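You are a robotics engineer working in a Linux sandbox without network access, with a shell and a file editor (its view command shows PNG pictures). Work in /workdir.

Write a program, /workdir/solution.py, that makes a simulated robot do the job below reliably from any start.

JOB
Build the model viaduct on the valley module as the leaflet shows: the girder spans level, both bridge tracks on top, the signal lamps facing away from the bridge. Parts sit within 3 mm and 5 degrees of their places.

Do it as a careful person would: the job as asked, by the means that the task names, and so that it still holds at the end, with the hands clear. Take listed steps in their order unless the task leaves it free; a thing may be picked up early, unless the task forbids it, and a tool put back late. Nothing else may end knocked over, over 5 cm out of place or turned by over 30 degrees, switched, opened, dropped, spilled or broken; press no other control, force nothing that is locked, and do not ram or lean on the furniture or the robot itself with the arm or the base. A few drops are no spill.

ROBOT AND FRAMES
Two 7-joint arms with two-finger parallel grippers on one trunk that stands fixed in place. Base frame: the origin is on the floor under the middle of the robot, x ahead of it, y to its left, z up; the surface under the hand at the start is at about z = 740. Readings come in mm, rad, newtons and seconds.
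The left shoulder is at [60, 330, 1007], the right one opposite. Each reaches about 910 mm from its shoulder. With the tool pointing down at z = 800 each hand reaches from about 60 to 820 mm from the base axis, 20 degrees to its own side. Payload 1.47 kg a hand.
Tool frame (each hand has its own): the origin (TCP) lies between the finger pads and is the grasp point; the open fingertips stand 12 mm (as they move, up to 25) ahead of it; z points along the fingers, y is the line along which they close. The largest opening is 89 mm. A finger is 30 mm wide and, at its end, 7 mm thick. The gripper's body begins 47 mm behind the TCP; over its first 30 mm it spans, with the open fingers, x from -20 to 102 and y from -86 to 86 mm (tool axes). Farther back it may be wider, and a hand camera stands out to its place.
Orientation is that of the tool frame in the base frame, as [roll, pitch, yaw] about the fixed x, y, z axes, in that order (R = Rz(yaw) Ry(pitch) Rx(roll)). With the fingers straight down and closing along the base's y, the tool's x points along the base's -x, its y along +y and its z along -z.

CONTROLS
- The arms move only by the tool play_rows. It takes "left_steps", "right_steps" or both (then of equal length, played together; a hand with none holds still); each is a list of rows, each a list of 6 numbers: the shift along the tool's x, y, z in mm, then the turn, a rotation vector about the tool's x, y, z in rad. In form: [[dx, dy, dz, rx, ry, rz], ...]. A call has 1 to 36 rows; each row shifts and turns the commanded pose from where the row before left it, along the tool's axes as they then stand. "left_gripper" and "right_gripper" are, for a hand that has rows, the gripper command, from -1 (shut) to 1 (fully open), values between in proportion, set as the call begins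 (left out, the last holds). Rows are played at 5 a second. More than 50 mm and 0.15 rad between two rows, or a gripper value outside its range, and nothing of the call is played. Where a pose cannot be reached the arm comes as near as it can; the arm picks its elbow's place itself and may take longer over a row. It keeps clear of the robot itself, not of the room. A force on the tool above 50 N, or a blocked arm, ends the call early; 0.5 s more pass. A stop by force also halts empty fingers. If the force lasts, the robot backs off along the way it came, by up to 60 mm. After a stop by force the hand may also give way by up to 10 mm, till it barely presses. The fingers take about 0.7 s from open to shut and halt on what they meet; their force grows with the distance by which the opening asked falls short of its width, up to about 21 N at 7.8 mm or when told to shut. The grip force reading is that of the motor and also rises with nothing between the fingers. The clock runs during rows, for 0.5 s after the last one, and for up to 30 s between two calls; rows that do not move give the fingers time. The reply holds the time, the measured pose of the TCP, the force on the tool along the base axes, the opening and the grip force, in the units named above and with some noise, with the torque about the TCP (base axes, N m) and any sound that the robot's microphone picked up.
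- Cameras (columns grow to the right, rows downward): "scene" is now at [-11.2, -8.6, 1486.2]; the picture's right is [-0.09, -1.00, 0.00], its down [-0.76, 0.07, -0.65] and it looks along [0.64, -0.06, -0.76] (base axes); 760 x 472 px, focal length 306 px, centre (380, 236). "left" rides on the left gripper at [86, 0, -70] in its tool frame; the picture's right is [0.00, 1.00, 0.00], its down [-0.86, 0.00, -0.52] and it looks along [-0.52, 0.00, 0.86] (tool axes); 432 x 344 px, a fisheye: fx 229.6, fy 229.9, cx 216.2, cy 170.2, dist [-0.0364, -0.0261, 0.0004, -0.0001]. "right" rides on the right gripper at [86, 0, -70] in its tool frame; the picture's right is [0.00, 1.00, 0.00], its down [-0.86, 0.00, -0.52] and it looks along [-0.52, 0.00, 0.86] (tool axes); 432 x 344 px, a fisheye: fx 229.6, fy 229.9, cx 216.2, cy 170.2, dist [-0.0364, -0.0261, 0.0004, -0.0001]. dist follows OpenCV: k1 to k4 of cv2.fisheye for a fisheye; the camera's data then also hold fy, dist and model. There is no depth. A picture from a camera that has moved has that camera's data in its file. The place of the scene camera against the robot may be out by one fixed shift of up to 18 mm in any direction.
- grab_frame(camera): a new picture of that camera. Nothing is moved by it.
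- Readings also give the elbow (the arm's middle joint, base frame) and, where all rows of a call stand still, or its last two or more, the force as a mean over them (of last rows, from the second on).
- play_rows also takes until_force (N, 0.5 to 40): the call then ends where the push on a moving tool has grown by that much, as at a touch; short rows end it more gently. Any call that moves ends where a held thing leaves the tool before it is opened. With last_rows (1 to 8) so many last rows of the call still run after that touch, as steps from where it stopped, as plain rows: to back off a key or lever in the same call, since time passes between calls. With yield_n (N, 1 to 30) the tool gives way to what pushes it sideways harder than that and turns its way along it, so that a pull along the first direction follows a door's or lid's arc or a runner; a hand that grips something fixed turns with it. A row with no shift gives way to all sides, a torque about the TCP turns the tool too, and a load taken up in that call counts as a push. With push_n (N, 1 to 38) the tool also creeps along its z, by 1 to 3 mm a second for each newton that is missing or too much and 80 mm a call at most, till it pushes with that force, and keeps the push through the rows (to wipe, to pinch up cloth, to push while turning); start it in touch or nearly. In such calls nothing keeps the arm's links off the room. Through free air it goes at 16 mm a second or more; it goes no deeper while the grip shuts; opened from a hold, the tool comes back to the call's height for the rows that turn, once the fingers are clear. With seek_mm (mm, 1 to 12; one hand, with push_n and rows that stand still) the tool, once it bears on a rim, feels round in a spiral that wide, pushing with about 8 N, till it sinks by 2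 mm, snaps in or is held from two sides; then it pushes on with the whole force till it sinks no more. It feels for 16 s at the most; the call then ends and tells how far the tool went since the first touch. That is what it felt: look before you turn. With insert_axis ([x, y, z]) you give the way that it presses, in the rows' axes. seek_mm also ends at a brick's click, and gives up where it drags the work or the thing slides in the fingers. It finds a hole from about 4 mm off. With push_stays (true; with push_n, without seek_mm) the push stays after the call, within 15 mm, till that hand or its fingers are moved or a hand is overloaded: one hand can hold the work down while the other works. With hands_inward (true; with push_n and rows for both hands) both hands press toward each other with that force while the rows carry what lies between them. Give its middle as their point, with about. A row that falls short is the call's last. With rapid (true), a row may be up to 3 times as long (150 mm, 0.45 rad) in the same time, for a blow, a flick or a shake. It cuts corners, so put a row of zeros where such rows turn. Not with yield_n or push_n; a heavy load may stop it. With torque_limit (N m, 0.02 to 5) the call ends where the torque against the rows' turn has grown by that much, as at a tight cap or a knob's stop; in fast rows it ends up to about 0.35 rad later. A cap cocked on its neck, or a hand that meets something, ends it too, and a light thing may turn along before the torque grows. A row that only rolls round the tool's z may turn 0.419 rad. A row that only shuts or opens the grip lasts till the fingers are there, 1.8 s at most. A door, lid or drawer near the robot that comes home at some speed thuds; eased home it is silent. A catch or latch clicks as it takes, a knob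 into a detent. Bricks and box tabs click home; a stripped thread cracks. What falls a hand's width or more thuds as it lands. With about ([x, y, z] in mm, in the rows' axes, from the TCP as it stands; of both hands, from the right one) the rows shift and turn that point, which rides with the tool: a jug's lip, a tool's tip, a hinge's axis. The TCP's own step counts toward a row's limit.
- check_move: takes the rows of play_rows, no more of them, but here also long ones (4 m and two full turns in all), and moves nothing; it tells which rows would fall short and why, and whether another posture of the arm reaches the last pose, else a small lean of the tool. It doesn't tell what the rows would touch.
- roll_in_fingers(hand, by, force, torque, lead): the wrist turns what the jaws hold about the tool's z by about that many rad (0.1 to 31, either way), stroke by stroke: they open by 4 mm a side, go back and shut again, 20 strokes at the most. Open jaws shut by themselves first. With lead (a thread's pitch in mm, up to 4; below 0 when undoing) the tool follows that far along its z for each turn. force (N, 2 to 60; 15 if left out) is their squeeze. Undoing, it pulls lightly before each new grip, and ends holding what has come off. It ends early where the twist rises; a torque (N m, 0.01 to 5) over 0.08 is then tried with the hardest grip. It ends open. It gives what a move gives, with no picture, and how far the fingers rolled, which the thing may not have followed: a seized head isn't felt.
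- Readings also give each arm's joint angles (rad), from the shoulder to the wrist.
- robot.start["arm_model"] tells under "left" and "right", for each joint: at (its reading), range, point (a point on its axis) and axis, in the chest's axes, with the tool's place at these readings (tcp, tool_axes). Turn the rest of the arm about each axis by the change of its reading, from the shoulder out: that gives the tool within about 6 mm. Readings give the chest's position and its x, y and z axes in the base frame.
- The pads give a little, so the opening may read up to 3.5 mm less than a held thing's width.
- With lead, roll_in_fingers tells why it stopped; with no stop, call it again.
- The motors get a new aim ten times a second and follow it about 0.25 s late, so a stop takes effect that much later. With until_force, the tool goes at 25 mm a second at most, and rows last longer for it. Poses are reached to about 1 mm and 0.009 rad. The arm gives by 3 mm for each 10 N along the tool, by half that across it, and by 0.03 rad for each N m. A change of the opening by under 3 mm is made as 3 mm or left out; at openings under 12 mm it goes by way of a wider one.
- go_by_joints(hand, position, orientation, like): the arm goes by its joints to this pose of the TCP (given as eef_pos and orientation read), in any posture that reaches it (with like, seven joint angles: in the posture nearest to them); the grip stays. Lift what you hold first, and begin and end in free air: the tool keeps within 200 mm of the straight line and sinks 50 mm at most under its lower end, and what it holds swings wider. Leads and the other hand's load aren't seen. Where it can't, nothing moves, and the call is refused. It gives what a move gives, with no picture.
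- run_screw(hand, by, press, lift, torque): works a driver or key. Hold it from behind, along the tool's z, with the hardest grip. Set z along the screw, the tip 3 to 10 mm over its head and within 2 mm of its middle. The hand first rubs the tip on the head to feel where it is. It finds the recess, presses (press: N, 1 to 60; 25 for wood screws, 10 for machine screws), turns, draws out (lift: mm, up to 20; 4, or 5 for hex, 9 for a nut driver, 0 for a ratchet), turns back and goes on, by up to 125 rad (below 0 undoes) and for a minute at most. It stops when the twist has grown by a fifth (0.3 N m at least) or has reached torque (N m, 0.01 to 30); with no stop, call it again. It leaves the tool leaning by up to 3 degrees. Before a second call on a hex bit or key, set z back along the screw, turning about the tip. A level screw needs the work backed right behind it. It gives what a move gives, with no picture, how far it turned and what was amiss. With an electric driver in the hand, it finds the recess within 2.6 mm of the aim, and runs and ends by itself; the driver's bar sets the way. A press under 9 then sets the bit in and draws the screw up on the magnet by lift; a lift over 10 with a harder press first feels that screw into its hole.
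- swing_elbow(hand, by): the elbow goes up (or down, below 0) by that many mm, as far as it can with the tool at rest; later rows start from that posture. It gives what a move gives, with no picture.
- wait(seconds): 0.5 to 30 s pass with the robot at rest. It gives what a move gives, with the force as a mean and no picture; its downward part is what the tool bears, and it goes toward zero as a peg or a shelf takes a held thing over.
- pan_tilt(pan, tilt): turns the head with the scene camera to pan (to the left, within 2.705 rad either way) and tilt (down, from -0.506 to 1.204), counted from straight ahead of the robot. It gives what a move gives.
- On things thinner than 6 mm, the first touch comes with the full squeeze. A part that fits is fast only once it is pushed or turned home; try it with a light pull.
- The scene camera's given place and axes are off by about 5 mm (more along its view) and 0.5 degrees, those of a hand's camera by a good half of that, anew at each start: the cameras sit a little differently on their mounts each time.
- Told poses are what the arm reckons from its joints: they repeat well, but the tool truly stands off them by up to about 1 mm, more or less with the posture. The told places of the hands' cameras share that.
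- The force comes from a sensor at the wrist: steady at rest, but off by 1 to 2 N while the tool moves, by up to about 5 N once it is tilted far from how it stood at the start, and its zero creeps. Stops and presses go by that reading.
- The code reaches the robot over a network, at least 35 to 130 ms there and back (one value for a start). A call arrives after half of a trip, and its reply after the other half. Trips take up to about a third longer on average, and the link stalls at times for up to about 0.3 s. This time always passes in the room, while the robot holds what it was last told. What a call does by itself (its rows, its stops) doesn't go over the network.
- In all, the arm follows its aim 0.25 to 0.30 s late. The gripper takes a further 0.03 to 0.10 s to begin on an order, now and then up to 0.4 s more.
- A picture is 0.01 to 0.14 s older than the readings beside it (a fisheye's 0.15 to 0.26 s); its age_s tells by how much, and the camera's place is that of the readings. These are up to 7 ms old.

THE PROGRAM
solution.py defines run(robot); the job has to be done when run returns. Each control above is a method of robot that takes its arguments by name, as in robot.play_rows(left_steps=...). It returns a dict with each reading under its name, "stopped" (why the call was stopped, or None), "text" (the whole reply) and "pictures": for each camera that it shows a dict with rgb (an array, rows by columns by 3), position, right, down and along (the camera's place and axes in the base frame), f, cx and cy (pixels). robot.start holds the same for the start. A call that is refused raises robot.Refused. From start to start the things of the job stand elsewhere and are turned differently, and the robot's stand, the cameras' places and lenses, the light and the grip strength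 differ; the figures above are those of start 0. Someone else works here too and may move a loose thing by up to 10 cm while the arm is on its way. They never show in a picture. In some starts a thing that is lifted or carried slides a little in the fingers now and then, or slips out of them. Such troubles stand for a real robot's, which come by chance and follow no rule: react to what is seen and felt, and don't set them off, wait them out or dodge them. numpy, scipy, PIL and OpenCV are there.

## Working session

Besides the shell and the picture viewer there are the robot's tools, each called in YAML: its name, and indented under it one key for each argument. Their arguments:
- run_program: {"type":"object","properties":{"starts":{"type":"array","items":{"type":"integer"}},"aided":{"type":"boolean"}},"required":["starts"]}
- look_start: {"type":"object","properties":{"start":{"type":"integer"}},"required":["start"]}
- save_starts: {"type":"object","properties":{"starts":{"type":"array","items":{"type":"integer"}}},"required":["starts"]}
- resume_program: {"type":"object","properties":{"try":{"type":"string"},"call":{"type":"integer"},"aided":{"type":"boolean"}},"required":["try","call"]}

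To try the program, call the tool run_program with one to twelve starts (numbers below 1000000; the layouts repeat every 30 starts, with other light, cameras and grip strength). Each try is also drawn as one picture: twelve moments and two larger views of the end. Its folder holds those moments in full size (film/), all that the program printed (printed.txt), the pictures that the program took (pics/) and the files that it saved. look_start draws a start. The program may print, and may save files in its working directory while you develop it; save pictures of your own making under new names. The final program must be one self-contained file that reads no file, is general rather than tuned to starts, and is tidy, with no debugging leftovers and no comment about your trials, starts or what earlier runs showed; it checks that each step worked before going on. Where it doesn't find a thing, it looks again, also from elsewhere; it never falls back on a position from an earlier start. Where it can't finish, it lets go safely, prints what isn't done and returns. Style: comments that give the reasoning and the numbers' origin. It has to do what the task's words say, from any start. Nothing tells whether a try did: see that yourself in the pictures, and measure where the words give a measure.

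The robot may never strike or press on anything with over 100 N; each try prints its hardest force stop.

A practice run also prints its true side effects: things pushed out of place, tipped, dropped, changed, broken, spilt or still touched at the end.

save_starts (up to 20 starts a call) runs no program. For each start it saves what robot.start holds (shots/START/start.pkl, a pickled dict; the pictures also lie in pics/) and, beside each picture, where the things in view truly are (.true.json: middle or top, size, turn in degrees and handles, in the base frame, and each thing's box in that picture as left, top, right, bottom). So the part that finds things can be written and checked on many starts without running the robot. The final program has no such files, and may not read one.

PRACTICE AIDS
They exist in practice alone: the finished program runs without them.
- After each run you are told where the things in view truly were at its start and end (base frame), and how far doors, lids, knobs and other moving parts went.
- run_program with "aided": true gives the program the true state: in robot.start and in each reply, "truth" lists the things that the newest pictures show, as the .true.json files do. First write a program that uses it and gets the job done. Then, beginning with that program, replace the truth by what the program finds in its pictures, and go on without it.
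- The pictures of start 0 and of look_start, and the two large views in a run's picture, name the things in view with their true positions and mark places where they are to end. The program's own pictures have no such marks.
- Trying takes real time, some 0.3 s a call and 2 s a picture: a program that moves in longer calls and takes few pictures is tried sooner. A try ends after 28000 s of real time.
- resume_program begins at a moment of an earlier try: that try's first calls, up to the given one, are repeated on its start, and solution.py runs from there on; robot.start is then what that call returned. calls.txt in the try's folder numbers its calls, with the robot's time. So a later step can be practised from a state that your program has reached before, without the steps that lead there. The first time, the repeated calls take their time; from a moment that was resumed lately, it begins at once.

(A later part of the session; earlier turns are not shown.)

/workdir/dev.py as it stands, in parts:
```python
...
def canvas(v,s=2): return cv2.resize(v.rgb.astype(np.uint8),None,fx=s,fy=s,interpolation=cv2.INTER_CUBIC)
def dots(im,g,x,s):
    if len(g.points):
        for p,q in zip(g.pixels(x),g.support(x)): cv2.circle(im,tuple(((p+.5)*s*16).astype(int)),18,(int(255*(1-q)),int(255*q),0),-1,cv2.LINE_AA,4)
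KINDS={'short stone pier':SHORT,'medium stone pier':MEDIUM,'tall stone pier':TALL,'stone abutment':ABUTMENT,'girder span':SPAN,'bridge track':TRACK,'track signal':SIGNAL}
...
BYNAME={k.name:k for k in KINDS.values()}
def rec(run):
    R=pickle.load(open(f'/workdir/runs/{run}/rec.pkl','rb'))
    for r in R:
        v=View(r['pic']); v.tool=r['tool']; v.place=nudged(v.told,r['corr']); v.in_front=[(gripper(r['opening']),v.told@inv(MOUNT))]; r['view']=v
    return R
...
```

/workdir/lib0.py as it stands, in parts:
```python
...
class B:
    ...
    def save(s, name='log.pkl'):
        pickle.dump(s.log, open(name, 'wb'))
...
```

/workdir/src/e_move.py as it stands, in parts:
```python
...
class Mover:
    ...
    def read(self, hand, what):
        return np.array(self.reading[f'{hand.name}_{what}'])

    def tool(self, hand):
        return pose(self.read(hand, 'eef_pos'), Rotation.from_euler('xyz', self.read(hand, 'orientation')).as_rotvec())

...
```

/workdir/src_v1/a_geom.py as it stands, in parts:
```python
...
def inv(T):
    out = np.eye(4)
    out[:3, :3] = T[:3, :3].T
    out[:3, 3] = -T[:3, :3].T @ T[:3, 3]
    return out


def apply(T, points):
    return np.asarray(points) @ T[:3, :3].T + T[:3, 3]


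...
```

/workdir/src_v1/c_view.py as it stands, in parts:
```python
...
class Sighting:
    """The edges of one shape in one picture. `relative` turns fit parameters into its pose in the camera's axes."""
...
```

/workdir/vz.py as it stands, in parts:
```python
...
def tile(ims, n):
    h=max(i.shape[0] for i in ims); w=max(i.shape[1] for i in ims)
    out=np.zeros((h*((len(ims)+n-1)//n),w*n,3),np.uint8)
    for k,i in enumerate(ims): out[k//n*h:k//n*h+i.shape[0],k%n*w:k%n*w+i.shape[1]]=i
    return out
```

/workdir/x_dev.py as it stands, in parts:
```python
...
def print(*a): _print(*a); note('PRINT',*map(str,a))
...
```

```bash
cd /workdir && cat src/i_job.py; cat x_dev.py dev.py notes.py fin.py sh.py mk.py
```

```text
# ---------------------------------------------------------------- the job

def track_entry(place, module):
    """The poses by which a track goes into its seat.

    Both tracks together have under 2 mm of play between the abutments. So the outer end goes down
    first, 3 mm short, and slides up to the abutment; then the inner end, 12 mm higher so far, follows.
    """
    out = np.sign(place[:3, 0] @ (place - module)[:3, 3])
    end = pose((out * TRACK.high[0], 0, 0))
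    return [place @ end @ pose((out * on, 0, up)) @ turn_y(out * degrees) @ inv(end)
            for on, up, degrees in ((-3, 11, 4), (-3, 1, 4), (1, 1, 4), (1, 1, 0), (1, -1.5, 0))]


class Builder(Watcher):

    # ------------------------------------------------------------ taking a part

    def holds(self, hand):
        """The pads give, so the opening may read up to 3.5 mm under the part's width."""
        return self.read(hand, 'width') > max(1.0, hand.grip.width - 3.6) and 'left the tool' not in (self.reading['stopped'] or '')

    def pick(self, move):
        hand, part, grip = move.hand, move.part, move.grip
        self.relief = relief_of(self.module, self.parts)
        self.fingers(hand, grip.opening)
        tips = height_of(gripper_cloud(grip.opening), part.where @ grip.onset)
        close = apply(part.where, part.kind.corners)[:, 2].max() - TABLE + 12 - tips
        # Someone may move the part while the arm is on its way, so it is looked at from high up and again from close by.
        high = max(40, CARRY - tips, close)
        self.travel(hand, shifted(part.where @ grip.onset, (0, 0, high)))
        view = self.look(hand)
        self.check_neighbours(view, part.where)
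        self.stale = not self.confirm(part, view)
        if not self.stale and high > close + 13:
            self.stale = bool(self.lower(hand, shifted(part.where @ grip.onset, (0, 0, close)), step=8.0))
            self.stale |= not self.confirm(part, self.look(hand))
        if self.stale:
            raise Trouble(f'the {part.kind.name} has been moved')
        self.stale = True
        if self.lower(hand, part.where @ grip.onset, step=4.0, until_force=6):
            raise Trouble(f'the fingers met something beside the {part.kind.name}')
        dx, _, dz = (inv(part.where @ grip.onset) @ self.tool(hand))[:3, 3]
        self.fingers(hand, 0)
        note('shut', self.read(hand, 'width'), self.read(hand, 'gripper_force'), self.read(hand, 'wrist_force'))
        if not max(1.0, grip.width - 3.6) < self.read(hand, 'width') < min(grip.width + 5, grip.opening - 2):
            self.fingers(hand, grip.opening)
            raise Trouble(f'the fingers did not close on the {part.kind.name}')
        hand.part, hand.hold, hand.grip, hand.balks = part, inv(grip.tool @ pose((dx, 0, dz))), grip, []
        lift = max(40, CARRY - height_of(part.kind.cloud, part.where))
        part.where, part.step, self.stale = None, None, False
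        self.relief = relief_of(self.module, self.parts)
        if stopped := self.rise(hand, lift):
            raise Trouble(f'lifting the {part.kind.name}: {stopped}')

    # ------------------------------------------------------------ setting a part down

    def sight(self, hand, goal, seated):
        """Looks at the held part and at its place in one picture. Gives the hold and the place as they appear."""
        view, kind = self.look(hand), hand.part.kind
        if not self.holds(hand):
            raise Trouble(f'the {kind.name} slipped out of the fingers')
        hold, support, slid = find_in_hand(kind, hand.hold, view, self.solids())
        note('hold', (inv(hand.hold) @ hold)[:3, 3], np.degrees(turn_of(inv(hand.hold) @ hold)), support, 'SLID' * slid)
        if slid:
            hand.hold = hold
        if not seated:
            self.check_neighbours(view, goal)
            return hold, goal
        shift, support = site_shift(view, goal, self.built(), [(kind.shape, view.tool @ hold)])
        note('site', (shift @ goal - goal)[:3, 3], support)
        return hold, shift @ goal

    def line_up(self, hand, goal, seated, height):
        """Holds the part square at a height over its place. Gives that place, and the tool's pose that would set it there."""
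        for _ in range(3):
            hold, place = self.sight(hand, goal, seated)
            tool, held = place @ inv(hold), self.tool(hand) @ hold
            if self.relief.room(gripper_cloud(release_opening(hand.grip)), tool)[0] < 0 or np.isnan(hand.inverse(tool)[0, 0]):
                hand.balks.append(goal[:3, 3])
                raise Trouble(f'the {hand.part.kind.name} has slid too far in the fingers')
            off = inv(place) @ held
            # The arm ignores turns under 0.009 rad, so small ones are left: what counts is where the part's foot lands.
            askew = np.abs(turn_of(off))
            note('off', off[:3, 3], turn_of(off) * 1000)
            if np.linalg.norm((held - place)[:2, 3]) < 4 and askew.max() < 0.02 and askew[2] * hand.part.kind.high[0] < 0.5:
                tool[:3, :3], tool[:3, 3] = self.commanded(hand)[:3, :3], self.tool(hand)[:3, 3] + place[:3, 3] - held[:3, 3]
                break
            # A wider swing out and back gets the arm to make even a small turn.
            over = shifted(place, (0, 0, height))
            self.slide(hand, shifted(over, (0, 0, 3)) @ turn_z(1.2) @ inv(hold), over @ inv(hold), step=6.0)
        return place, tool

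    def seat(self, hand, goal):
        """Lowers the held part into its seat from pause to pause. Where it catches, it tries again a little to the side."""
        kind = hand.part.kind
        heights = (approach_height(kind, goal), *kind.pauses, -1.5)
        self.travel(hand, shifted(goal @ inv(hand.hold), (0, 0, heights[0])))
        for upper, lower in zip(heights, heights[1:]):
            # The hand's camera judges worst along the pads, so most tries go that way.
            for along, across in ((0, 0), (1, 0), (-1, 0), (0, 0.9), (0, -0.9), (2.2, 0), (-2.2, 0), (0, 0)):
                place, tool = self.line_up(hand, goal, True, upper)
                aside = across * tool[:3, 1] + along * np.cross(tool[:3, 1], Z)
                way = track_entry(place, self.module) if kind is TRACK and lower < 0 else [shifted(place, (0, 0, lower))]
                stopped = self.lower(hand, *[shifted(p @ inv(place) @ tool, aside) for p in way], step=1.2 if upper < 32 else 4.0, until_force=8)
                above = self.tool(hand)[2, 3] - tool[2, 3]
                note('down', lower, (self.tool(hand) - tool)[:3, 3], bool(stopped), self.read(hand, 'wrist_force'), self.read(hand, 'moment') * 1000)
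                if not self.holds(hand):
                    raise Trouble(f'the {kind.name} slipped out of the fingers')
                # A part that has caught stands at least 4.7 mm high, the depth of a track's keel.
                if not stopped or above < 3.2:
                    break
                self.rise(hand, max(3, upper - above))
            else:
                raise Trouble(f'the {kind.name} does not go in')

    def stand(self, hand, goal):
        """Lowers the held part till it bears on the table."""
        self.travel(hand, shifted(goal @ inv(hand.hold), (0, 0, CARRY)))
        _, tool = self.line_up(hand, goal, False, CARRY)
        if not self.lower(hand, shifted(tool, (0, 0, 12)), step=4.0, until_force=5):
            self.lower(hand, shifted(tool, (0, 0, -2)), step=1.2, until_force=5)
        note('down', (self.tool(hand) - tool)[:3, 3])
        if self.tool(hand)[2, 3] > tool[2, 3] + 5 and len(hand.balks) < 2:
            hand.balks.append(goal[:3, 3])
            self.stale = True
            raise Trouble(f'something lies where the {hand.part.kind.name} was to stand')

    def draw_up(self, hand):
        self.rise(hand, max(40, CARRY - height_of(self.cloud(hand), self.tool(hand))))

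    def set_down(self, hand, goal, seated):
        """Brings the held part to its place, lets go and looks whether it stands there."""
        part = hand.part
        (self.seat if seated else self.stand)(hand, goal)
        self.fingers(hand, release_opening(hand.grip))
        hand.part, part.where = None, goal
        self.draw_up(hand)
        if not self.examine(part):
            self.stale = True
            raise Trouble(f'the {part.kind.name} did not stay where it was put')
        if seated and part.step is None:
            raise Trouble(f'the {part.kind.name} does not sit right')

    # ------------------------------------------------------------ the leaflet's steps

    def planner(self, part, without=None):
        return Planner(self.hands, self.module, [other for other in self.parts if other is not without], part)

    def plan(self, step):
        """The next move toward a step: with a part that goes there, or with another that is in the way."""
        kind, seat = STEPS[step][0], self.seat_of(step)
        # A part that lies astray comes first; otherwise seats and parts both go from left to right.
        loose = sorted((part for part in self.parts if part.kind is kind and part.step is None),
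                       key=lambda part: (abs(part.where[2, 3] - TABLE) < 1 and part.where[2, 2] > 0.999, -part.where[1, 3]))
        for part in loose:
            others = [other for other in self.parts if other is not part]
            on_top = lying_over(kind, part.where, others) + lying_over(kind, seat, others)
            if on_top:
                move = self.planner(max(on_top, key=lambda other: other.middle[2])).to_table(avoid=[part.middle])
            else:
                move = self.planner(part).toward(seat)
            if np.isfinite(move.cost):
                return move
        for part in loose:
            def distance(other):
                return min(other.kind.hull.distance(apply(inv(other.where), [part.middle, seat[:3, 3]])))

            for other in sorted((other for other in self.parts if other is not part and distance(other) < 130), key=distance):
                if np.isfinite(self.planner(part, other).toward(seat).cost) and not lying_over(other.kind, other.where, set(self.parts) - {other}):
                    if np.isfinite((move := self.planner(other).to_table(avoid=[part.middle])).cost):
                        return move
        self.stale = True
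        raise Trouble(f'no {kind.name} lies within reach')

    def recover(self):
        """Leaves the hands empty and clear after a trouble: what is still held is set down on the table."""
        self.call('wait', seconds=1.0)
        for hand in self.hands:
            if hand.part is not None and not self.holds(hand):
                self.parts.remove(hand.part)
                hand.part, self.stale = None, True
            if height_of(self.cloud(hand), self.tool(hand)) < 160:
                self.draw_up(hand)
            if hand.part is not None:
                move = self.planner(hand.part).to_table(avoid=hand.balks)
                if np.isinf(move.cost):
                    raise Trouble(f'there is no room to set the {hand.part.kind.name} down')
                self.set_down(hand, move.goal, False)

    def open_steps(self):
        return sorted(set(range(len(STEPS))) - {part.step for part in self.parts})

    def build(self):
        """Takes the steps in their order, and surveys the finished viaduct once more."""
        troubles, troubled = 0, False
        for _ in range(60):
            try:
                if troubled:
                    self.recover()
                    troubled = False
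                if self.stale:
                    self.survey()
                if not self.open_steps():
                    return
                move = self.plan(self.open_steps()[0])
                note('MOVE', move.part.kind.name, move.hand.name, move.cost, move.grip.width, np.degrees(np.arccos(-(move.part.where @ move.grip.tool)[2, 2].clip(-1, 1))), move.seated, self.reading['clock'])
                self.pick(move)
                self.set_down(move.hand, move.goal, move.seated)
                self.stale |= not self.open_steps()
            except Trouble as trouble:
                print(trouble)
                troubles, troubled = troubles + 1, True
                if troubles > 15:
                    return


def run(robot):
    builder = Builder(robot)
    builder.build()
    for hand in builder.hands:
        builder.travel(hand, hand.parking)
    for step in builder.open_steps():
        print(f'Not done: step {step + 1}, a {STEPS[step][0].name}.')
import pickle,traceback,time
_LOG=open('notes.txt','w'); _REC=[]
def _f(a):
    if isinstance(a,str) or isinstance(a,(bool,int,np.bool_)): return str(a)
    a=np.asarray(a,float)
    return f'{float(a):.2f}' if a.ndim==0 else '['+' '.join(f'{v:.1f}' for v in a)+']'
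def note(*a):
    _LOG.write(('\n' if a[0] in('MOVE','survey','module','PRINT') else '\n  ' if a[0] in ('alt','down','shut','left','confirm','built') else ' | ')+' '.join(map(_f,a))); _LOG.flush()
_print=print
def print(*a): _print(*a); note('PRINT',*map(str,a))
class Spy:
    def __init__(s,r): s.r=r; s.start=r.start; s.Refused=r.Refused; s.pic=None; s.n=0
    def __getattr__(s,n):
        def f(**k):
            o=getattr(s.r,n)(**k); s.n+=1
            if n=='grab_frame': s.pic=o
            elif o['stopped'] and 'as much as was asked' not in o['stopped']: note('PRINT','call',s.n,n,o['stopped'][:100])
            if 'heard' in o['text'] or 'sound' in o['text']: note('PRINT','call',s.n,str([l for l in o['text'].split('\n') if 'heard' in l or 'sound' in l]))
            return o
        return f
_look=Builder.look
def _spy_look(self,hand):
    v=_look(self,hand); o=self.robot.pic
    _REC.append(dict(pic=o['pictures'][hand.name],truth=o.get('truth'),hand=hand.name,tool=v.tool,corr=hand.correction.copy(),opening=self.opening(hand),module=self.module,call=self.robot.n,
        parts=[(p.kind.name,p.where,p.step is not None) for p in self.parts],held=hand.part and hand.part.kind.name,hold=hand.hold))
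    note('#'+str(len(_REC)-1)); return v
Builder.look=_spy_look
_run=run
def run(robot):
    try: _run(Spy(robot))
    except Exception: _print(traceback.format_exc()[-100:]); note('PRINT',traceback.format_exc())
    pickle.dump(_REC,open('rec.pkl','wb')); _LOG.write('\n'); _LOG.close()
import glob,pickle,vz,time
for _f in sorted(glob.glob('/workdir/src/[a-y]_*.py')): exec(compile(open(_f).read(),_f,'exec'))
np.set_printoptions(precision=1,suppress=True,linewidth=160)
def wire(im,v,solid,T,s,col=(0,255,0)):
    for b in solid.blocks:
        for i,j,_,_ in EDGES:
            P=apply(T,b[i]+np.outer(np.linspace(0,1,12),b[j]-b[i])); C=apply(inv(v.place),P)
            if C[:,2].min()<5: continue
            cv2.polylines(im,[((v.project(P)+.5)*s*16).astype(np.int32)],False,col,1,cv2.LINE_AA,4)
def canvas(v,s=2): return cv2.resize(v.rgb.astype(np.uint8),None,fx=s,fy=s,interpolation=cv2.INTER_CUBIC)
def dots(im,g,x,s):
    if len(g.points):
        for p,q in zip(g.pixels(x),g.support(x)): cv2.circle(im,tuple(((p+.5)*s*16).astype(int)),18,(int(255*(1-q)),int(255*q),0),-1,cv2.LINE_AA,4)
KINDS={'short stone pier':SHORT,'medium stone pier':MEDIUM,'tall stone pier':TALL,'stone abutment':ABUTMENT,'girder span':SPAN,'bridge track':TRACK,'track signal':SIGNAL}
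class H_:
    def __init__(s,n): s.name=n; s.correction=np.zeros(6)
def load_views(run):
    L=pickle.load(open(run+'/log.pkl','rb')); H={n:H_(n) for n in('left','right')}; V=[]; T={}
    for tag,cam,o,r in L:
        for t in o.get('truth',[]):
            if t['name'] in KINDS: T[tuple(t['centre'])]=(KINDS[t['name']],on_table(*t['centre'][:2],t['yaw']))
        v=View(o['pictures'][cam]); v.tag=tag
        if cam=='scene': S=v; continue
        v.hand=H[cam]; v.in_front=[(gripper(round(r[cam+'_width'])),v.told@inv(MOUNT))]; V.append(v)
    return S,V,H,list(T.values())
def yaw(T): return np.degrees(np.arctan2(T[1,0],T[0,0]))
BYNAME={k.name:k for k in KINDS.values()}
def rec(run):
    R=pickle.load(open(f'/workdir/runs/{run}/rec.pkl','rb'))
    for r in R:
        v=View(r['pic']); v.tool=r['tool']; v.place=nudged(v.told,r['corr']); v.in_front=[(gripper(r['opening']),v.told@inv(MOUNT))]; r['view']=v
    return R
def show(R,idx,name='a',s=1.5,n=3,over=True,crop=None):
    ims=[]
    for i in idx:
        r=R[i]; v=r['view']; im=canvas(v,s)
        if over and r['held']: wire(im,v,BYNAME[r['held']].hull,v.tool@r['hold'],s,(255,255,0))
        im=np.ascontiguousarray(im[::-1,::-1])
        if crop: im=np.ascontiguousarray(im[int(crop[1]*s):int(crop[3]*s),int(crop[0]*s):int(crop[2]*s)])
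        cv2.putText(im,str(i),(5,20),0,.7,(0,255,255),2); ims.append(im)
    vz.save(name,vz.tile(ims,n))
def note(*a): pass
def truths(R,idx):
    T={}
    for i in idx:
        for t in R[i]['truth'] or []:
            if t['name'] in KINDS: T[tuple(t['centre'])]=t
    return list(T.values())
import sys,re
# compact view of a run's notes
for run in sys.argv[1:]:
    t=open(f'/workdir/runs/{run}/notes.txt').read(); print(run[4:],end=': '); line=[]
    for b in re.split(r'\n(?=MOVE|PRINT|survey|module)',t):
        h=b.split('\n')[0].split(' | ')[0]; n=re.findall(r'#(\d+)',b)
        if h.startswith('MOVE'):
            w=h.split(); d=re.findall(r'down (\S+) \[\S+ \S+ (\S+)\] (True|False)',b)
            bad=[(a+'@' if a!='-1.50' else '')+z for a,z,s in d if s=='True']
            cf=[float(x) for x in re.findall(r'confirm [a-z ]+\[.*?\] (\S+)',b)]; nr=[float(x) for x in re.findall(r'near [a-z ]+(\S+)',b)]
            hs=re.findall(r'hold \[(.*?)\] \[(.*?)\] (\S+) ?(SLID)?',b); lf=re.findall(r'left \[(.*?)\] \[(.*?)\] (\S+)',b)
            s=f"{w[1][:3]}{w[-6][0]}{float(w[-4]):.0f}/{float(w[-3]):.0f}{'' if w[-2]=='True' else 'T'}#{n[0] if n else ''}"
            if bad: s+=' stuck '+','.join(bad)
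            if cf and min(cf)<0.5: s+=f' conf {cf}'
            if nr and min(nr)<0.42: s+=f' near {min(nr)}'
            if any(x[3] for x in hs): s+=' SLID'+str([x[0] for x in hs if x[3]])
            if hs and min(float(x[2]) for x in hs)<0.55: s+=f' hold {min(float(x[2]) for x in hs)}'
            for l in lf:
                if float(l[2])<0.64 or max(abs(float(v)) for v in (l[0]+' '+l[1]).split()[:5])>2: s+=f' LEFT({l[0]}|{l[1]}|{l[2]})'
            line.append(s if ' ' in s or 'T#' in s else '.')
        elif h.startswith('PRINT call') or h.startswith('module'): continue
        elif 'refused leg' in h: line.append('R')
        elif h.startswith('survey'):
            bl=[f'{a[:3]}{g}{x}{ok[0]}' for a,g,x,ok in re.findall(r'built ([a-z ]+)(\[.*?\]) (\S+) (\S+)',b) if float(x)<0.55 or ok!='True']
            fd=[f'{a[:3]}{x}' for a,x in re.findall(r'found ([a-z ]+)(\S+)',b) if float(x)<0.6]
            line.append('<S '+' '.join(bl+fd+re.findall(r'left \[.*?\] \[.*?\] (\S+)',b))+'>')
        elif h.strip(): line.append('<'+h[:90].replace('PRINT ','')+('#'+n[0] if n else '')+'>')
    print(' '.join(line))
# final truth of a recorded run against the seats; and where lost parts lie
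exec(open('/workdir/dev.py').read())
import sys,os
for run in sys.argv[1:]:
    R=pickle.load(open(f'runs/{run}/rec.pkl','rb')); M=R[-1]['module']; Mt=on_table(round((M[0,3]-547)/50)*50+547,round((M[1,3]+40)/50)*50-40,0)
    T=truths(R,range(len(R)-20,len(R))); o=[]; worst=0; n=0
    for t in T:
        k=KINDS[t['name']]; d,a=min((np.linalg.norm(apply(Mt@pose(at),k.middle)-t['centre']),abs((t['yaw']-a+90)%(360/len(k.turns))-90)) for kk,at,a in STEPS if kk is k)
        if d<6:
            n+=1; worst=max(worst,d)
            if d>2.2 or a>3 or t['tilt']>1: o.append(f"{k.name[:3]} {d:.1f} {a:.0f} t{t['tilt']}")
        elif t['tilt']>0 or t['foot_top_z'][0]>741: o.append(f"LIES {k.name[:3]} {np.array(t['centre'])-Mt[:3,3]} t{t['tilt']} y{t['yaw']}")
    print(run,n,f'{worst:.1f}',*o)
import sys
exec(open('/workdir/dev.py').read())
show(rec(sys.argv[1]),eval(sys.argv[2]),**eval('dict('+(sys.argv[3] if len(sys.argv)>3 else '')+')'))
import sys,glob
# usage: mk.py [extra files]; concatenates src and dev extras into solution.py
src=''.join(open(f).read() for f in sorted(glob.glob('/workdir/src/[a-y]_*.py')))
for f in sys.argv[1:]: src+='\n\n'+open(f).read()
open('/workdir/solution.py','w').write(src)
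compile(src,'solution.py','exec'); print(len(src.splitlines()),'lines')
```

```bash
cd /workdir && ls runs | tr '\n' ' '; python3 notes.py $(cd runs; ls -d 019*); python3 fin.py $(cd runs; ls -d 019*)
```

```text
002_start1 004_start0 005_start0 006_start0 007_start0 008_start0 009_start0 010_start0 011_start0 012_start30 012_start31 012_start32 013_start23 014_start23 015_start2 016_start2 016_start3 016_start4 016_start5 017_start2 017_start3 017_start5 017_start6 017_start7 017_start8 018_start10 018_start9 019_start11 019_start12 019_start13 019_start14 019_start15 019_start16 019_start17 019_start18 start11: <S > abul24/0T#21 near 0.4 abul38/0#26 near 0.35 abur38/10T#32 abur38/0#37 near 0.39 . . . . . girr3/0#74 near 0.41 . . brir31/0#95 near 0.3 <a bridge track has been moved#96> <S > . sigl14/0#122 stuck 6.7 . <S >
start12: <S > abul24/10T#21 . abur38/0#32 stuck 9.2,9.1,9.0,6.0,4.4,4.2,4.4,4.2 SLID['-3.9 0.2 0.7', '-0.2 -0.1 -3.5'] hold 0.52 <the abutment does not go in#45> . . . . . . . . . . sigl14/10#111 stuck 6.3,7.3,7.2 . <S >
start13: <S > abul38/10#21 SLID['-1.6 0.7 -1.8'] LEFT(-0.2 0.3 0.6|0.1 -0.0 -0.1|0.61) abur38/0T#29 abur38/0#34 stuck 9.1,8.8,7.0,8.8,8.9 SLID['-4.4 0.0 0.2', '0.3 0.3 -3.6'] LEFT(0.4 -0.8 -2.4|1.9 -4.9 0.8|0.50) LEFT(-0.6 -0.9 -1.4|-0.5 5.9 0.6|0.42) <the abutment did not stay where it was put#49> <S > <Traceback (most recent call last):>
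start14: <S > abul38/10T#21 LEFT(-0.4 0.2 -0.4|0.7 0.7 0.1|0.59) LEFT(-0.5 0.3 0.1|-0.1 0.4 -0.6|0.62) abul38/0#28 hold 0.52 LEFT(-0.1 0.3 0.3|-0.5 0.5 -0.6|0.61) LEFT(-0.1 0.3 0.3|-0.3 0.2 -0.4|0.54) <the abutment did not stay where it was put#36> <S > abur38/0T#56 abul38/0#61 stuck 15@61.1,15@60.9,15@60.9,15@61.0,15@61.0,15@61.0,15@60.9,15@61.0 <the abutment does not go in#71> abul38/0#74 stuck 15@61.4,15@61.1,15@61.0,15@60.8,15@60.9,15@60.9,15@61.1,15@60.9 hold 0.54 <the abutment does not go in#84> abul38/0#87 stuck 15@61.1,15@60.8,15@60.8,15@61.1,15@60.6,15@60.9,15@60.9,15@60.7 <the abutment does not go in#97> abul38/0#100 stuck 15@61.1,15@60.9,15@61.3,15@60.7,15@61.0,15@60.9,15@61.2,15@60.9 <the abutment does not go in#110> abul38/0#113 stuck 15@61.0,15@61.1,15@60.9,15@61.1,15@60.8,15@61.1,15@61.2,15@60.9 <the abutment does not go in#123> abul38/0#126 stuck 15@60.8,15@60.7,15@60.9,15@60.6,15@60.8,15@60.7,15@61.1,15@60.7 <the abutment does not go in#136> abul38/0#139 stuck 15@61.0,15@61.1,15@61.0,15@61.2,15@61.2,15@61.1,15@61.3,15@60.9 <the abutment does not go in#149> abul38/0#152 stuck 15@60.7,15@60.7,15@60.8,15@60.9,15@60.8,15@60.9,15@61.0,15@60.7 <the abutment does not go in#162> abul38/0#167 stuck 15@61.0,15@60.5,15@60.7,15@60.7,15@61.0,15@61.0,15@60.8,15@60.7 <the abutment does not go in#177> abul38/0#180 stuck 15@61.0,15@60.7,15@62.1,15@62.1,15@61.8,15@62.1,15@62.2,15@62.1 SLID['0.9 0.1 1.1'] <the abutment does not go in#191> abul38/0#194 stuck 15@61.1,15@61.0,15@61.1,15@61.1,15@61.0,15@61.1,15@61.2,15@60.9 <the abutment does not go in#204> abul38/0#209 stuck 15@61.3,15@61.1,15@61.0,15@61.3,15@61.2,15@61.1,15@61.3,15@60.8 SLID['2.3 0.3 0.2'] <the abutment does not go in#220> abul38/0#223 stuck 15@61.2,15@61.0,15@61.1,15@61.0,15@61.0,15@61.2,15@60.9,15@61.2 <the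 abutment does not go in#233> abul38/0#236 stuck 15@60.8,15@61.0,15@60.9,15@61.1,15@60.8,15@60.9,15@60.8,15@60.8 <the abutment does not go in#246> abul38/0#249 stuck 15@60.9,15@61.0,15@60.9,15@60.8,15@60.9,15@60.7,15@60.8,15@60.6 <the abutment does not go in> <Not done: step 1, a abutment.> <Not done: step 2, a abutment.> <Not done: step 3, a short pier.> <Not done: step 4, a tall pier.> <Not done: step 5, a medium pier.> <Not done: step 6, a girder span.> <Not done: step 7, a girder span.> <Not done: step 8, a girder span.> <Not done: step 9, a girder span.> <Not done: step 10, a bridge track.> <Not done: step 11, a bridge track.> <Not done: step 12, a signal.> <Not done: step 13, a signal.>
start15: <S > abul38/30#21 SLID['1.5 0.9 0.1'] abur24/0T#27 . . . . . . . girr28/10#77 conf [0.86, 0.14] <the girder span has been moved#79> <S > . . . . . <S >
start16: <S > abul38/10T#21 . abur38/0#32 stuck 7.1 . tall24/20#45 stuck 6.0 medr38/0#51 SLID['-3.5 -0.2 -4.2', '2.5 -0.4 -4.1'] . . <lifting the girder span: stopped in row 7 (right hand): the held thing left the tool#68> <S > . . . brir31/0#109 conf [0.78, 0.1] <the bridge track has been moved#111> <S > . <no bridge track lies within reach#137> <S > <no bridge track lies within reach#157> <S > <no bridge track lies within reach#177> <S > <no bridge track lies within reach#197> <S > <no bridge track lies within reach#217> <S > <no bridge track lies within reach#237> <S > <no bridge track lies within reach#257> <S > <no bridge track lies within reach#277> <S > <no bridge track lies within reach#297> <S > <no bridge track lies within reach#317> <S > <no bridge track lies within reach#337> <S > <no bridge track lies within reach#357> <S > <no bridge track lies within reach#377> <S > <no bridge track lies within reach> <Not done: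 step 11, a bridge track.> <Not done: step 12, a signal.> <Not done: step 13, a signal.>
start17: <S > . abur24/0T#27 near 0.21 <a girder span has been moved#30> <a girder span has been moved#31> <a girder span has been moved#32> <a girder span has been moved#33> <a girder span has been moved#34> <a girder span has been moved#35> <a girder span has been moved#36> <a girder span has been moved#37> <a girder span has been moved#38> <a girder span has been moved#39> <a girder span has been moved#40> <a girder span has been moved#41> <a girder span has been moved#42> <a girder span has been moved#43> <a girder span has been moved> <the abutment slipped out of the fingers> <Not done: step 2, a abutment.> <Not done: step 3, a short pier.> <Not done: step 4, a tall pier.> <Not done: step 5, a medium pier.> <Not done: step 6, a girder span.> <Not done: step 7, a girder span.> <Not done: step 8, a girder span.> <Not done: step 9, a girder span.> <Not done: step 10, a bridge track.> <Not done: step 11, a bridge track.> <Not done: step 12, a signal.> <Not done: step 13, a signal.>
start18: <S > abul38/0#21 stuck 6.4 abur24/10T#28 . . tall38/30#45 stuck 5.8 . . . . . . . . . <S >
019_start11 13 1.0
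019_start12 13 1.3
019_start13 1 1.2 LIES abu [   5. -104.   50.] t113 y90.0
019_start14 1 1.2 LIES abu [  0. 175. 171.] t0 y90.0 LIES abu [ -1. 177. 171.] t0 y90.0 LIES abu [ -1. 174. 171.] t0 y90.0 LIES abu [ -1. 176. 171.] t0 y90.0 LIES abu [  0. 175. 172.] t0 y90.0 LIES abu [ -1. 173. 172.] t0 y90.0 LIES abu [-135.  120.  145.] t0 y0.0 LIES abu [ -1. 179. 171.] t0 y90.0 LIES abu [  0. 173. 171.] t0 y90.0
019_start15 13 1.2
019_start16 10 1.0
019_start17 1 1.2 LIES abu [-135.   39.  145.] t0 y0.0 LIES abu [-136.   39.  146.] t0 y0.0 LIES abu [-136.   39.  145.] t0 y0.0 LIES abu [-135.   39.  146.] t0 y0.0 LIES abu [-142.  139.   16.] t77 y-112.0
019_start18 13 1.1
```

View /workdir/start0/pics/000_scene.png

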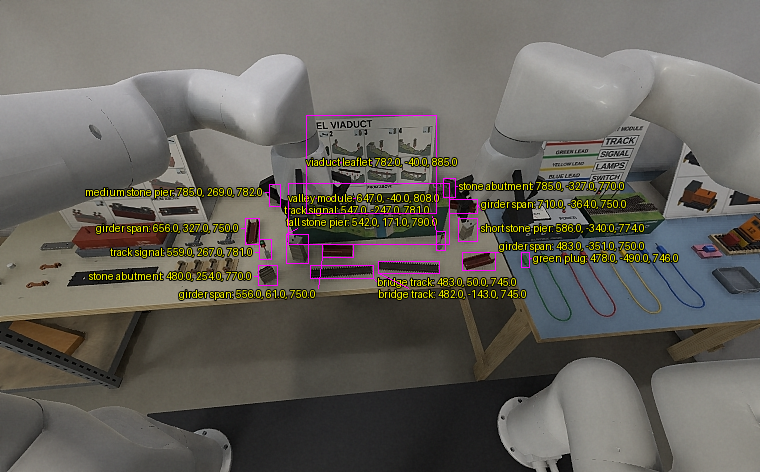

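```bash
cd /workdir && awk '/MOVE abutment right 0|MOVE abutment right/{c++} c>=2' runs/019_start13/notes.txt | head -24 | cut -c1-420; echo; awk '/MOVE abutment right/{c++} c>=1' runs/019_start12/notes.txt | head -16 | cut -c1-400
```

```text
MOVE abutment right 1.04 38 0.00 True 227.40 | #34 | near girder span 0.91 | near short pier 0.79 | near girder span 0.70 | near abutment 0.71
  confirm abutment [0.4 0.2] 0.71 | #35
  confirm abutment [1.3 0.1] 0.82
  shut 38.00 21.00 [0.0 -0.2 0.3] | #36 | hold [0.1 -0.2 0.4] [0.1 -0.9 -0.1] 0.78  | site [0.0 0.2 -0.4] 0.88 | off [0.2 -0.1 70.9] [0.9 -13.7 -2.8]
  down 15 [0.0 -0.2 14.3] False [-0.3 -0.1 0.0] [30.0 -20.0 0.0] | #37 | hold [-4.4 0.0 0.2] [0.1 -0.6 -0.1] 0.80 SLID | site [0.2 -0.2 0.2] 0.88 | off [-4.9 0.2 14.0] [-0.2 -8.1 -2.9] | #38 | hold [-0.4 -0.2 -0.1] [-0.1 0.0 -0.1] 0.63  | site [0.1 -0.1 -0.2] 0.88 | off [-2.4 0.7 16.2] [4.1 2.1 4.0]
  down -1.50 [-0.2 2.7 9.1] True [-0.2 0.7 0.6] [50.0 -10.0 -20.0] | #39 | hold [-0.2 0.2 0.0] [0.0 0.0 -0.1] 0.62  | site [0.1 -0.2 -0.2] 0.88 | off [-2.6 0.3 14.7] [3.5 8.3 3.7]
  down -1.50 [0.3 2.7 8.8] True [0.1 0.8 0.7] [40.0 20.0 -20.0] | #40 | hold [-0.5 0.2 -0.0] [0.0 0.1 -0.1] 0.64  | site [0.1 0.0 -0.2] 0.88 | off [-2.7 0.2 14.9] [5.3 11.9 6.0]
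  down -1.50 [0.1 4.3 7.0] True [0.6 2.9 -0.8] [170.0 -10.0 -50.0] | #41 | hold [-0.0 -0.1 -0.2] [-0.0 -0.1 -0.0] 0.61  | site [0.1 -0.1 -0.2] 0.88 | off [-2.7 -1.1 15.0] [2.1 9.9 6.6]
  down -1.50 [1.8 2.5 8.8] True [0.0 1.0 0.5] [40.0 30.0 -20.0] | #42 | hold [-0.2 0.3 -0.0] [0.1 -0.1 -0.1] 0.62  | site [0.2 -0.1 -0.2] 0.86 | off [-2.7 1.9 14.8] [3.8 9.6 4.9]
  down -1.50 [-0.8 2.8 8.9] True [0.0 2.6 1.3] [60.0 40.0 -40.0] | #43 | hold [0.3 0.3 -3.6] [0.1 5.6 0.0] 0.80 SLID | site [0.0 0.0 -0.0] 0.89 | off [-2.3 -2.1 9.3] [3.5 113.1 8.9] | #44 | hold [0.6 -0.2 -0.1] [0.0 -0.1 -0.0] 0.62  | site [-0.0 -0.4 -0.4] 0.86 | off [0.3 0.8 16.5] [4.8 -3.1 2.3]
  down -1.50 [1.9 -0.7 4.8] False [-2.6 4.5 7.1] [180.0 10.0 -60.0] | #45 | #46
  left [0.4 -0.8 -2.4] [1.9 -4.9 0.8] 0.50 | #47 | #48
  left [-0.6 -0.9 -1.4] [-0.5 5.9 0.6] 0.42
PRINT the abutment did not stay where it was put | #49 | #50 | #51 | #52 | #53 | #54 | #55 | #56 | #57 | #58 | #59 | #60 | #61 | #62 | #63 | #64 | #65 | #66 | #67 | #68
survey 20 [596.1 -39.2] 0.00 0.77
  built abutment [0.6 1.1] 0.65 True | found girder span 0.85 | found signal 0.83 | found short pier 0.79 | found girder span 0.78 | found girder span 0.78 | found medium pier 0.74 | found signal 0.72 | found tall pier 0.71 | found bridge track 0.70 | found bridge track 0.66 | found girder span 0.66
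PRINT Traceback (most recent call last):
  File "solution.py", line 1632, in run
    try: _run(Spy(robot))
         ~~~~^^^^^^^^^^^^
  File "solution.py", line 1596, in run
    builder.build()
    ~~~~~~~~~~~~~^^
  File "solution.py", line 1579, in build

MOVE abutment right 0.83 38 0.06 True 195.70 | #32 | near abutment 0.74 | near signal 0.73
  confirm abutment [1.0 1.1] 0.75 | #33
  confirm abutment [0.5 0.4] 0.60
  shut 38.00 22.80 [0.2 -0.5 0.4] | #34 | hold [1.8 0.3 0.5] [0.1 -0.1 -0.1] 0.71  | site [-0.2 -0.2 -0.1] 0.91 | off [2.3 0.7 70.6] [4.2 -1.5 2.2]
  down 15 [0.2 -0.4 14.7] False [0.2 -0.9 0.0] [140.0 30.0 0.0] | #35 | hold [-3.9 0.2 0.7] [-0.1 0.6 -0.1] 0.74 SLID | site [-0.1 -0.3 0.3] 0.88 | off [-5.3 0.0 14.4] [0.3 10.6 2.3] | #36 | hold [0.0 0.4 0.1] [-0.0 -0.3 -0.0] 0.56  | site [0.0 -0.5 0.2] 0.84 | off [-2.3 0.5 16.2] [-1.4 -3.7 -0.6]
  down -1.50 [0.7 2.5 9.2] True [0.0 0.5 0.6] [110.0 10.0 -20.0] | #37 | hold [0.0 0.2 0.1] [-0.1 -0.6 -0.0] 0.56  | site [-0.0 -0.4 0.3] 0.84 | off [-2.5 1.4 14.8] [-0.4 -4.1 0.6]
  down -1.50 [0.4 2.3 9.1] True [0.0 0.3 0.8] [160.0 -50.0 -10.0] | #38 | hold [-0.3 0.3 -0.0] [-0.2 -0.5 -0.0] 0.58  | site [-0.1 -0.4 0.2] 0.85 | off [-2.4 0.6 14.9] [-1.8 -3.3 0.1]
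  down -1.50 [-0.2 2.7 9.0] True [0.7 1.8 1.1] [160.0 -40.0 -30.0] | #39 | hold [-0.2 -0.1 -3.5] [-0.1 6.3 0.0] 0.70 SLID | site [0.0 -0.4 0.1] 0.82 | off [-2.5 -1.6 9.5] [-3.4 117.5 0.7] | #40 | hold [0.8 0.2 0.0] [0.0 -0.4 -0.1] 0.56  | site [-0.2 -0.3 0.1] 0.85 | off [0.0 1.1 16.9] [0.5 -4.7 -0.5]
  down -1.50 [2.7 0.2 6.0] True [-0.1 2.0 -0.4] [200.0 -90.0 10.0] | #41 | hold [1.0 0.1 -0.1] [0.1 -0.4 -0.1] 0.52  | site [-0.2 -0.4 0.2] 0.86 | off [-0.2 1.1 13.6] [5.5 0.9 2.2]
  down -1.50 [0.6 0.0 4.4] True [-0.4 1.1 0.3] [160.0 -30.0 -10.0] | #42 | hold [0.8 -0.2 -0.0] [0.0 -0.4 -0.1] 0.52  | site [-0.4 -0.6 0.2] 0.87 | off [-0.2 0.6 13.7] [7.0 -2.6 0.3]
  down -1.50 [0.2 0.2 4.2] True [0.8 1.3 0.3] [190.0 -50.0 0.0] | #43 | hold [0.4 0.3 0.1] [0.1 -0.0 -0.0] 0.53  | site [-0.1 -0.4 0.1] 0.82 | off [-0.5 -0.6 13.3] [6.2 10.1 3.5]
  down -1.50 [0.6 0.7 4.4] True [0.7 2.0 1.1] [180.0 0.0 -20.0] | #44 | hold [0.5 0.1 -0.1] [-0.1 -0.4 -0.1] 0.55  | site [-0.2 -0.4 0.2] 0.84 | off [-0.3 -0.3 13.8] [3.9 0.1 0.0]
  down -1.50 [0.6 0.6 4.2] True [0.3 1.9 1.2] [180.0 -60.0 -10.0]
PRINT the abutment does not go in | #45 | hold [2.2 -0.0 -0.2] [-0.1 -0.4 0.1] 0.54 SLID | near girder span 0.70 | near girder span 0.85 | near signal 0.63 | near bridge track 0.72 | near bridge track 0.65 | off [1.9 -0.0 114.5] [-1.8 -7.3 3.1]
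  down [-0.7 -0.1 -1.4] | #46 | #47
  left [1.8 0.6 0.5] [0.1 0.7 1.3] 0.75
```

```bash
cd /workdir && python3 sh.py 019_start13 "[37,38,39,42,43,45,46,47,48]" "s=1.3,n=3"
```

```text
(no output)
```

View /workdir/v/a.png

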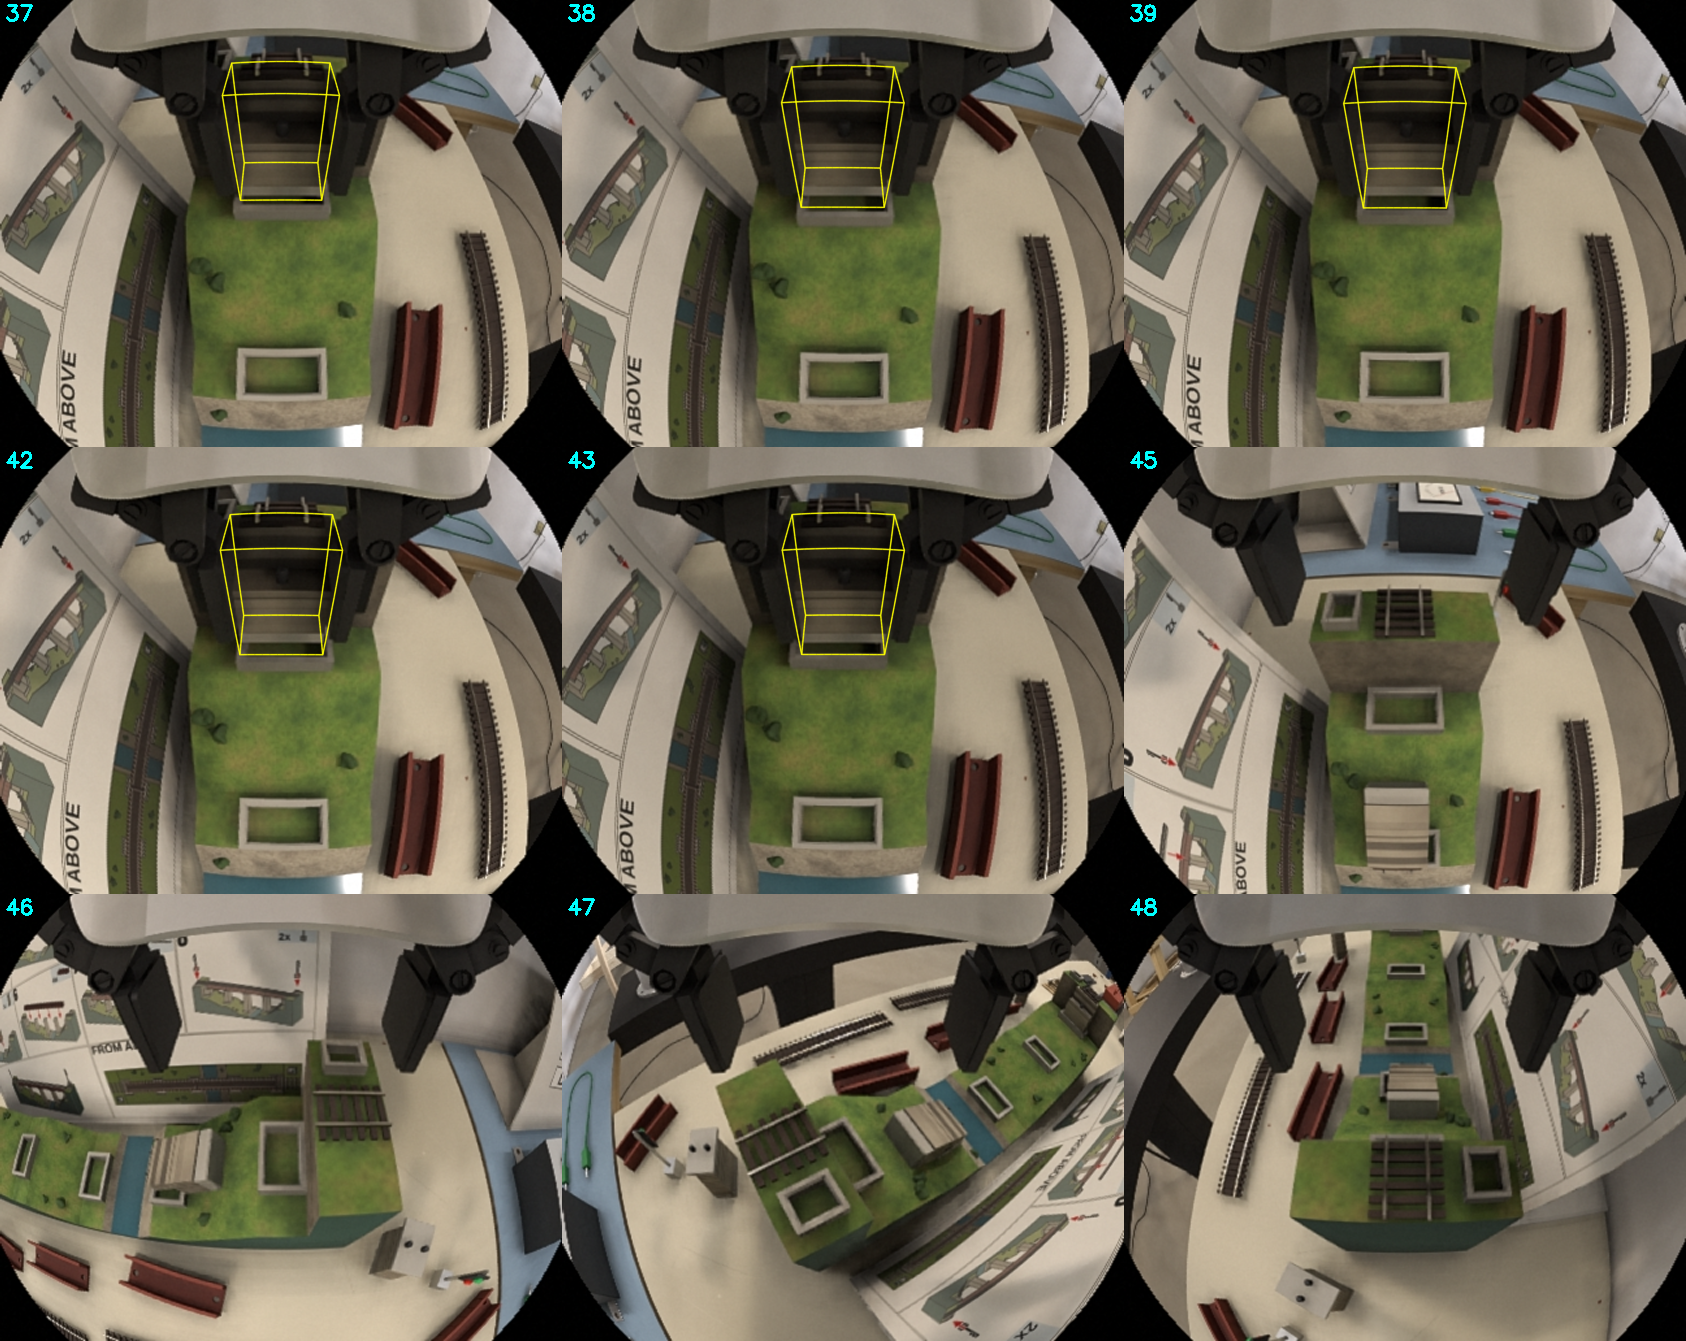

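```bash
cd /workdir && cat > t14.py <<'E'
exec(open('/workdir/dev.py').read())
import sys
R=rec(sys.argv[1]); ims=[]
for i in eval(sys.argv[2]):
    r=R[i]; v=r['view']; k=BYNAME[r['held']]
    t=min([t for t in r['truth'] if KINDS.get(t['name']) is k],key=lambda t:np.linalg.norm(np.array(t['centre'])-v.tool[:3,3]))
    print(i,'belief',apply(v.tool@r['hold'],k.middle),'truth',t['centre'],t['tilt'],t['yaw'])
    s=5; a=canvas(v,s); a=(255*(a/255.)**0.6).astype(np.uint8); b=a.copy()
    g=Sighting(v,k.shape,v.tool@r['hold'],lambda x:inv(v.place)@v.tool@r['hold'],[]); dots(b,g,0,s)
    ims+=[np.ascontiguousarray(m[::-1,::-1][25*s:190*s,160*s:272*s]) for m in (a,b)]
vz.save('a',vz.tile(ims,4))
E
python3 t14.py 019_start13 "[36,37]"
```

```text
36 belief [ 596.4 -215.3  911.4] truth [597.0, -216.0, 912.0] 0 -90.0
37 belief [ 596.6 -215.2  855.2] truth [597.0, -216.0, 856.0] 0 -90.0
```

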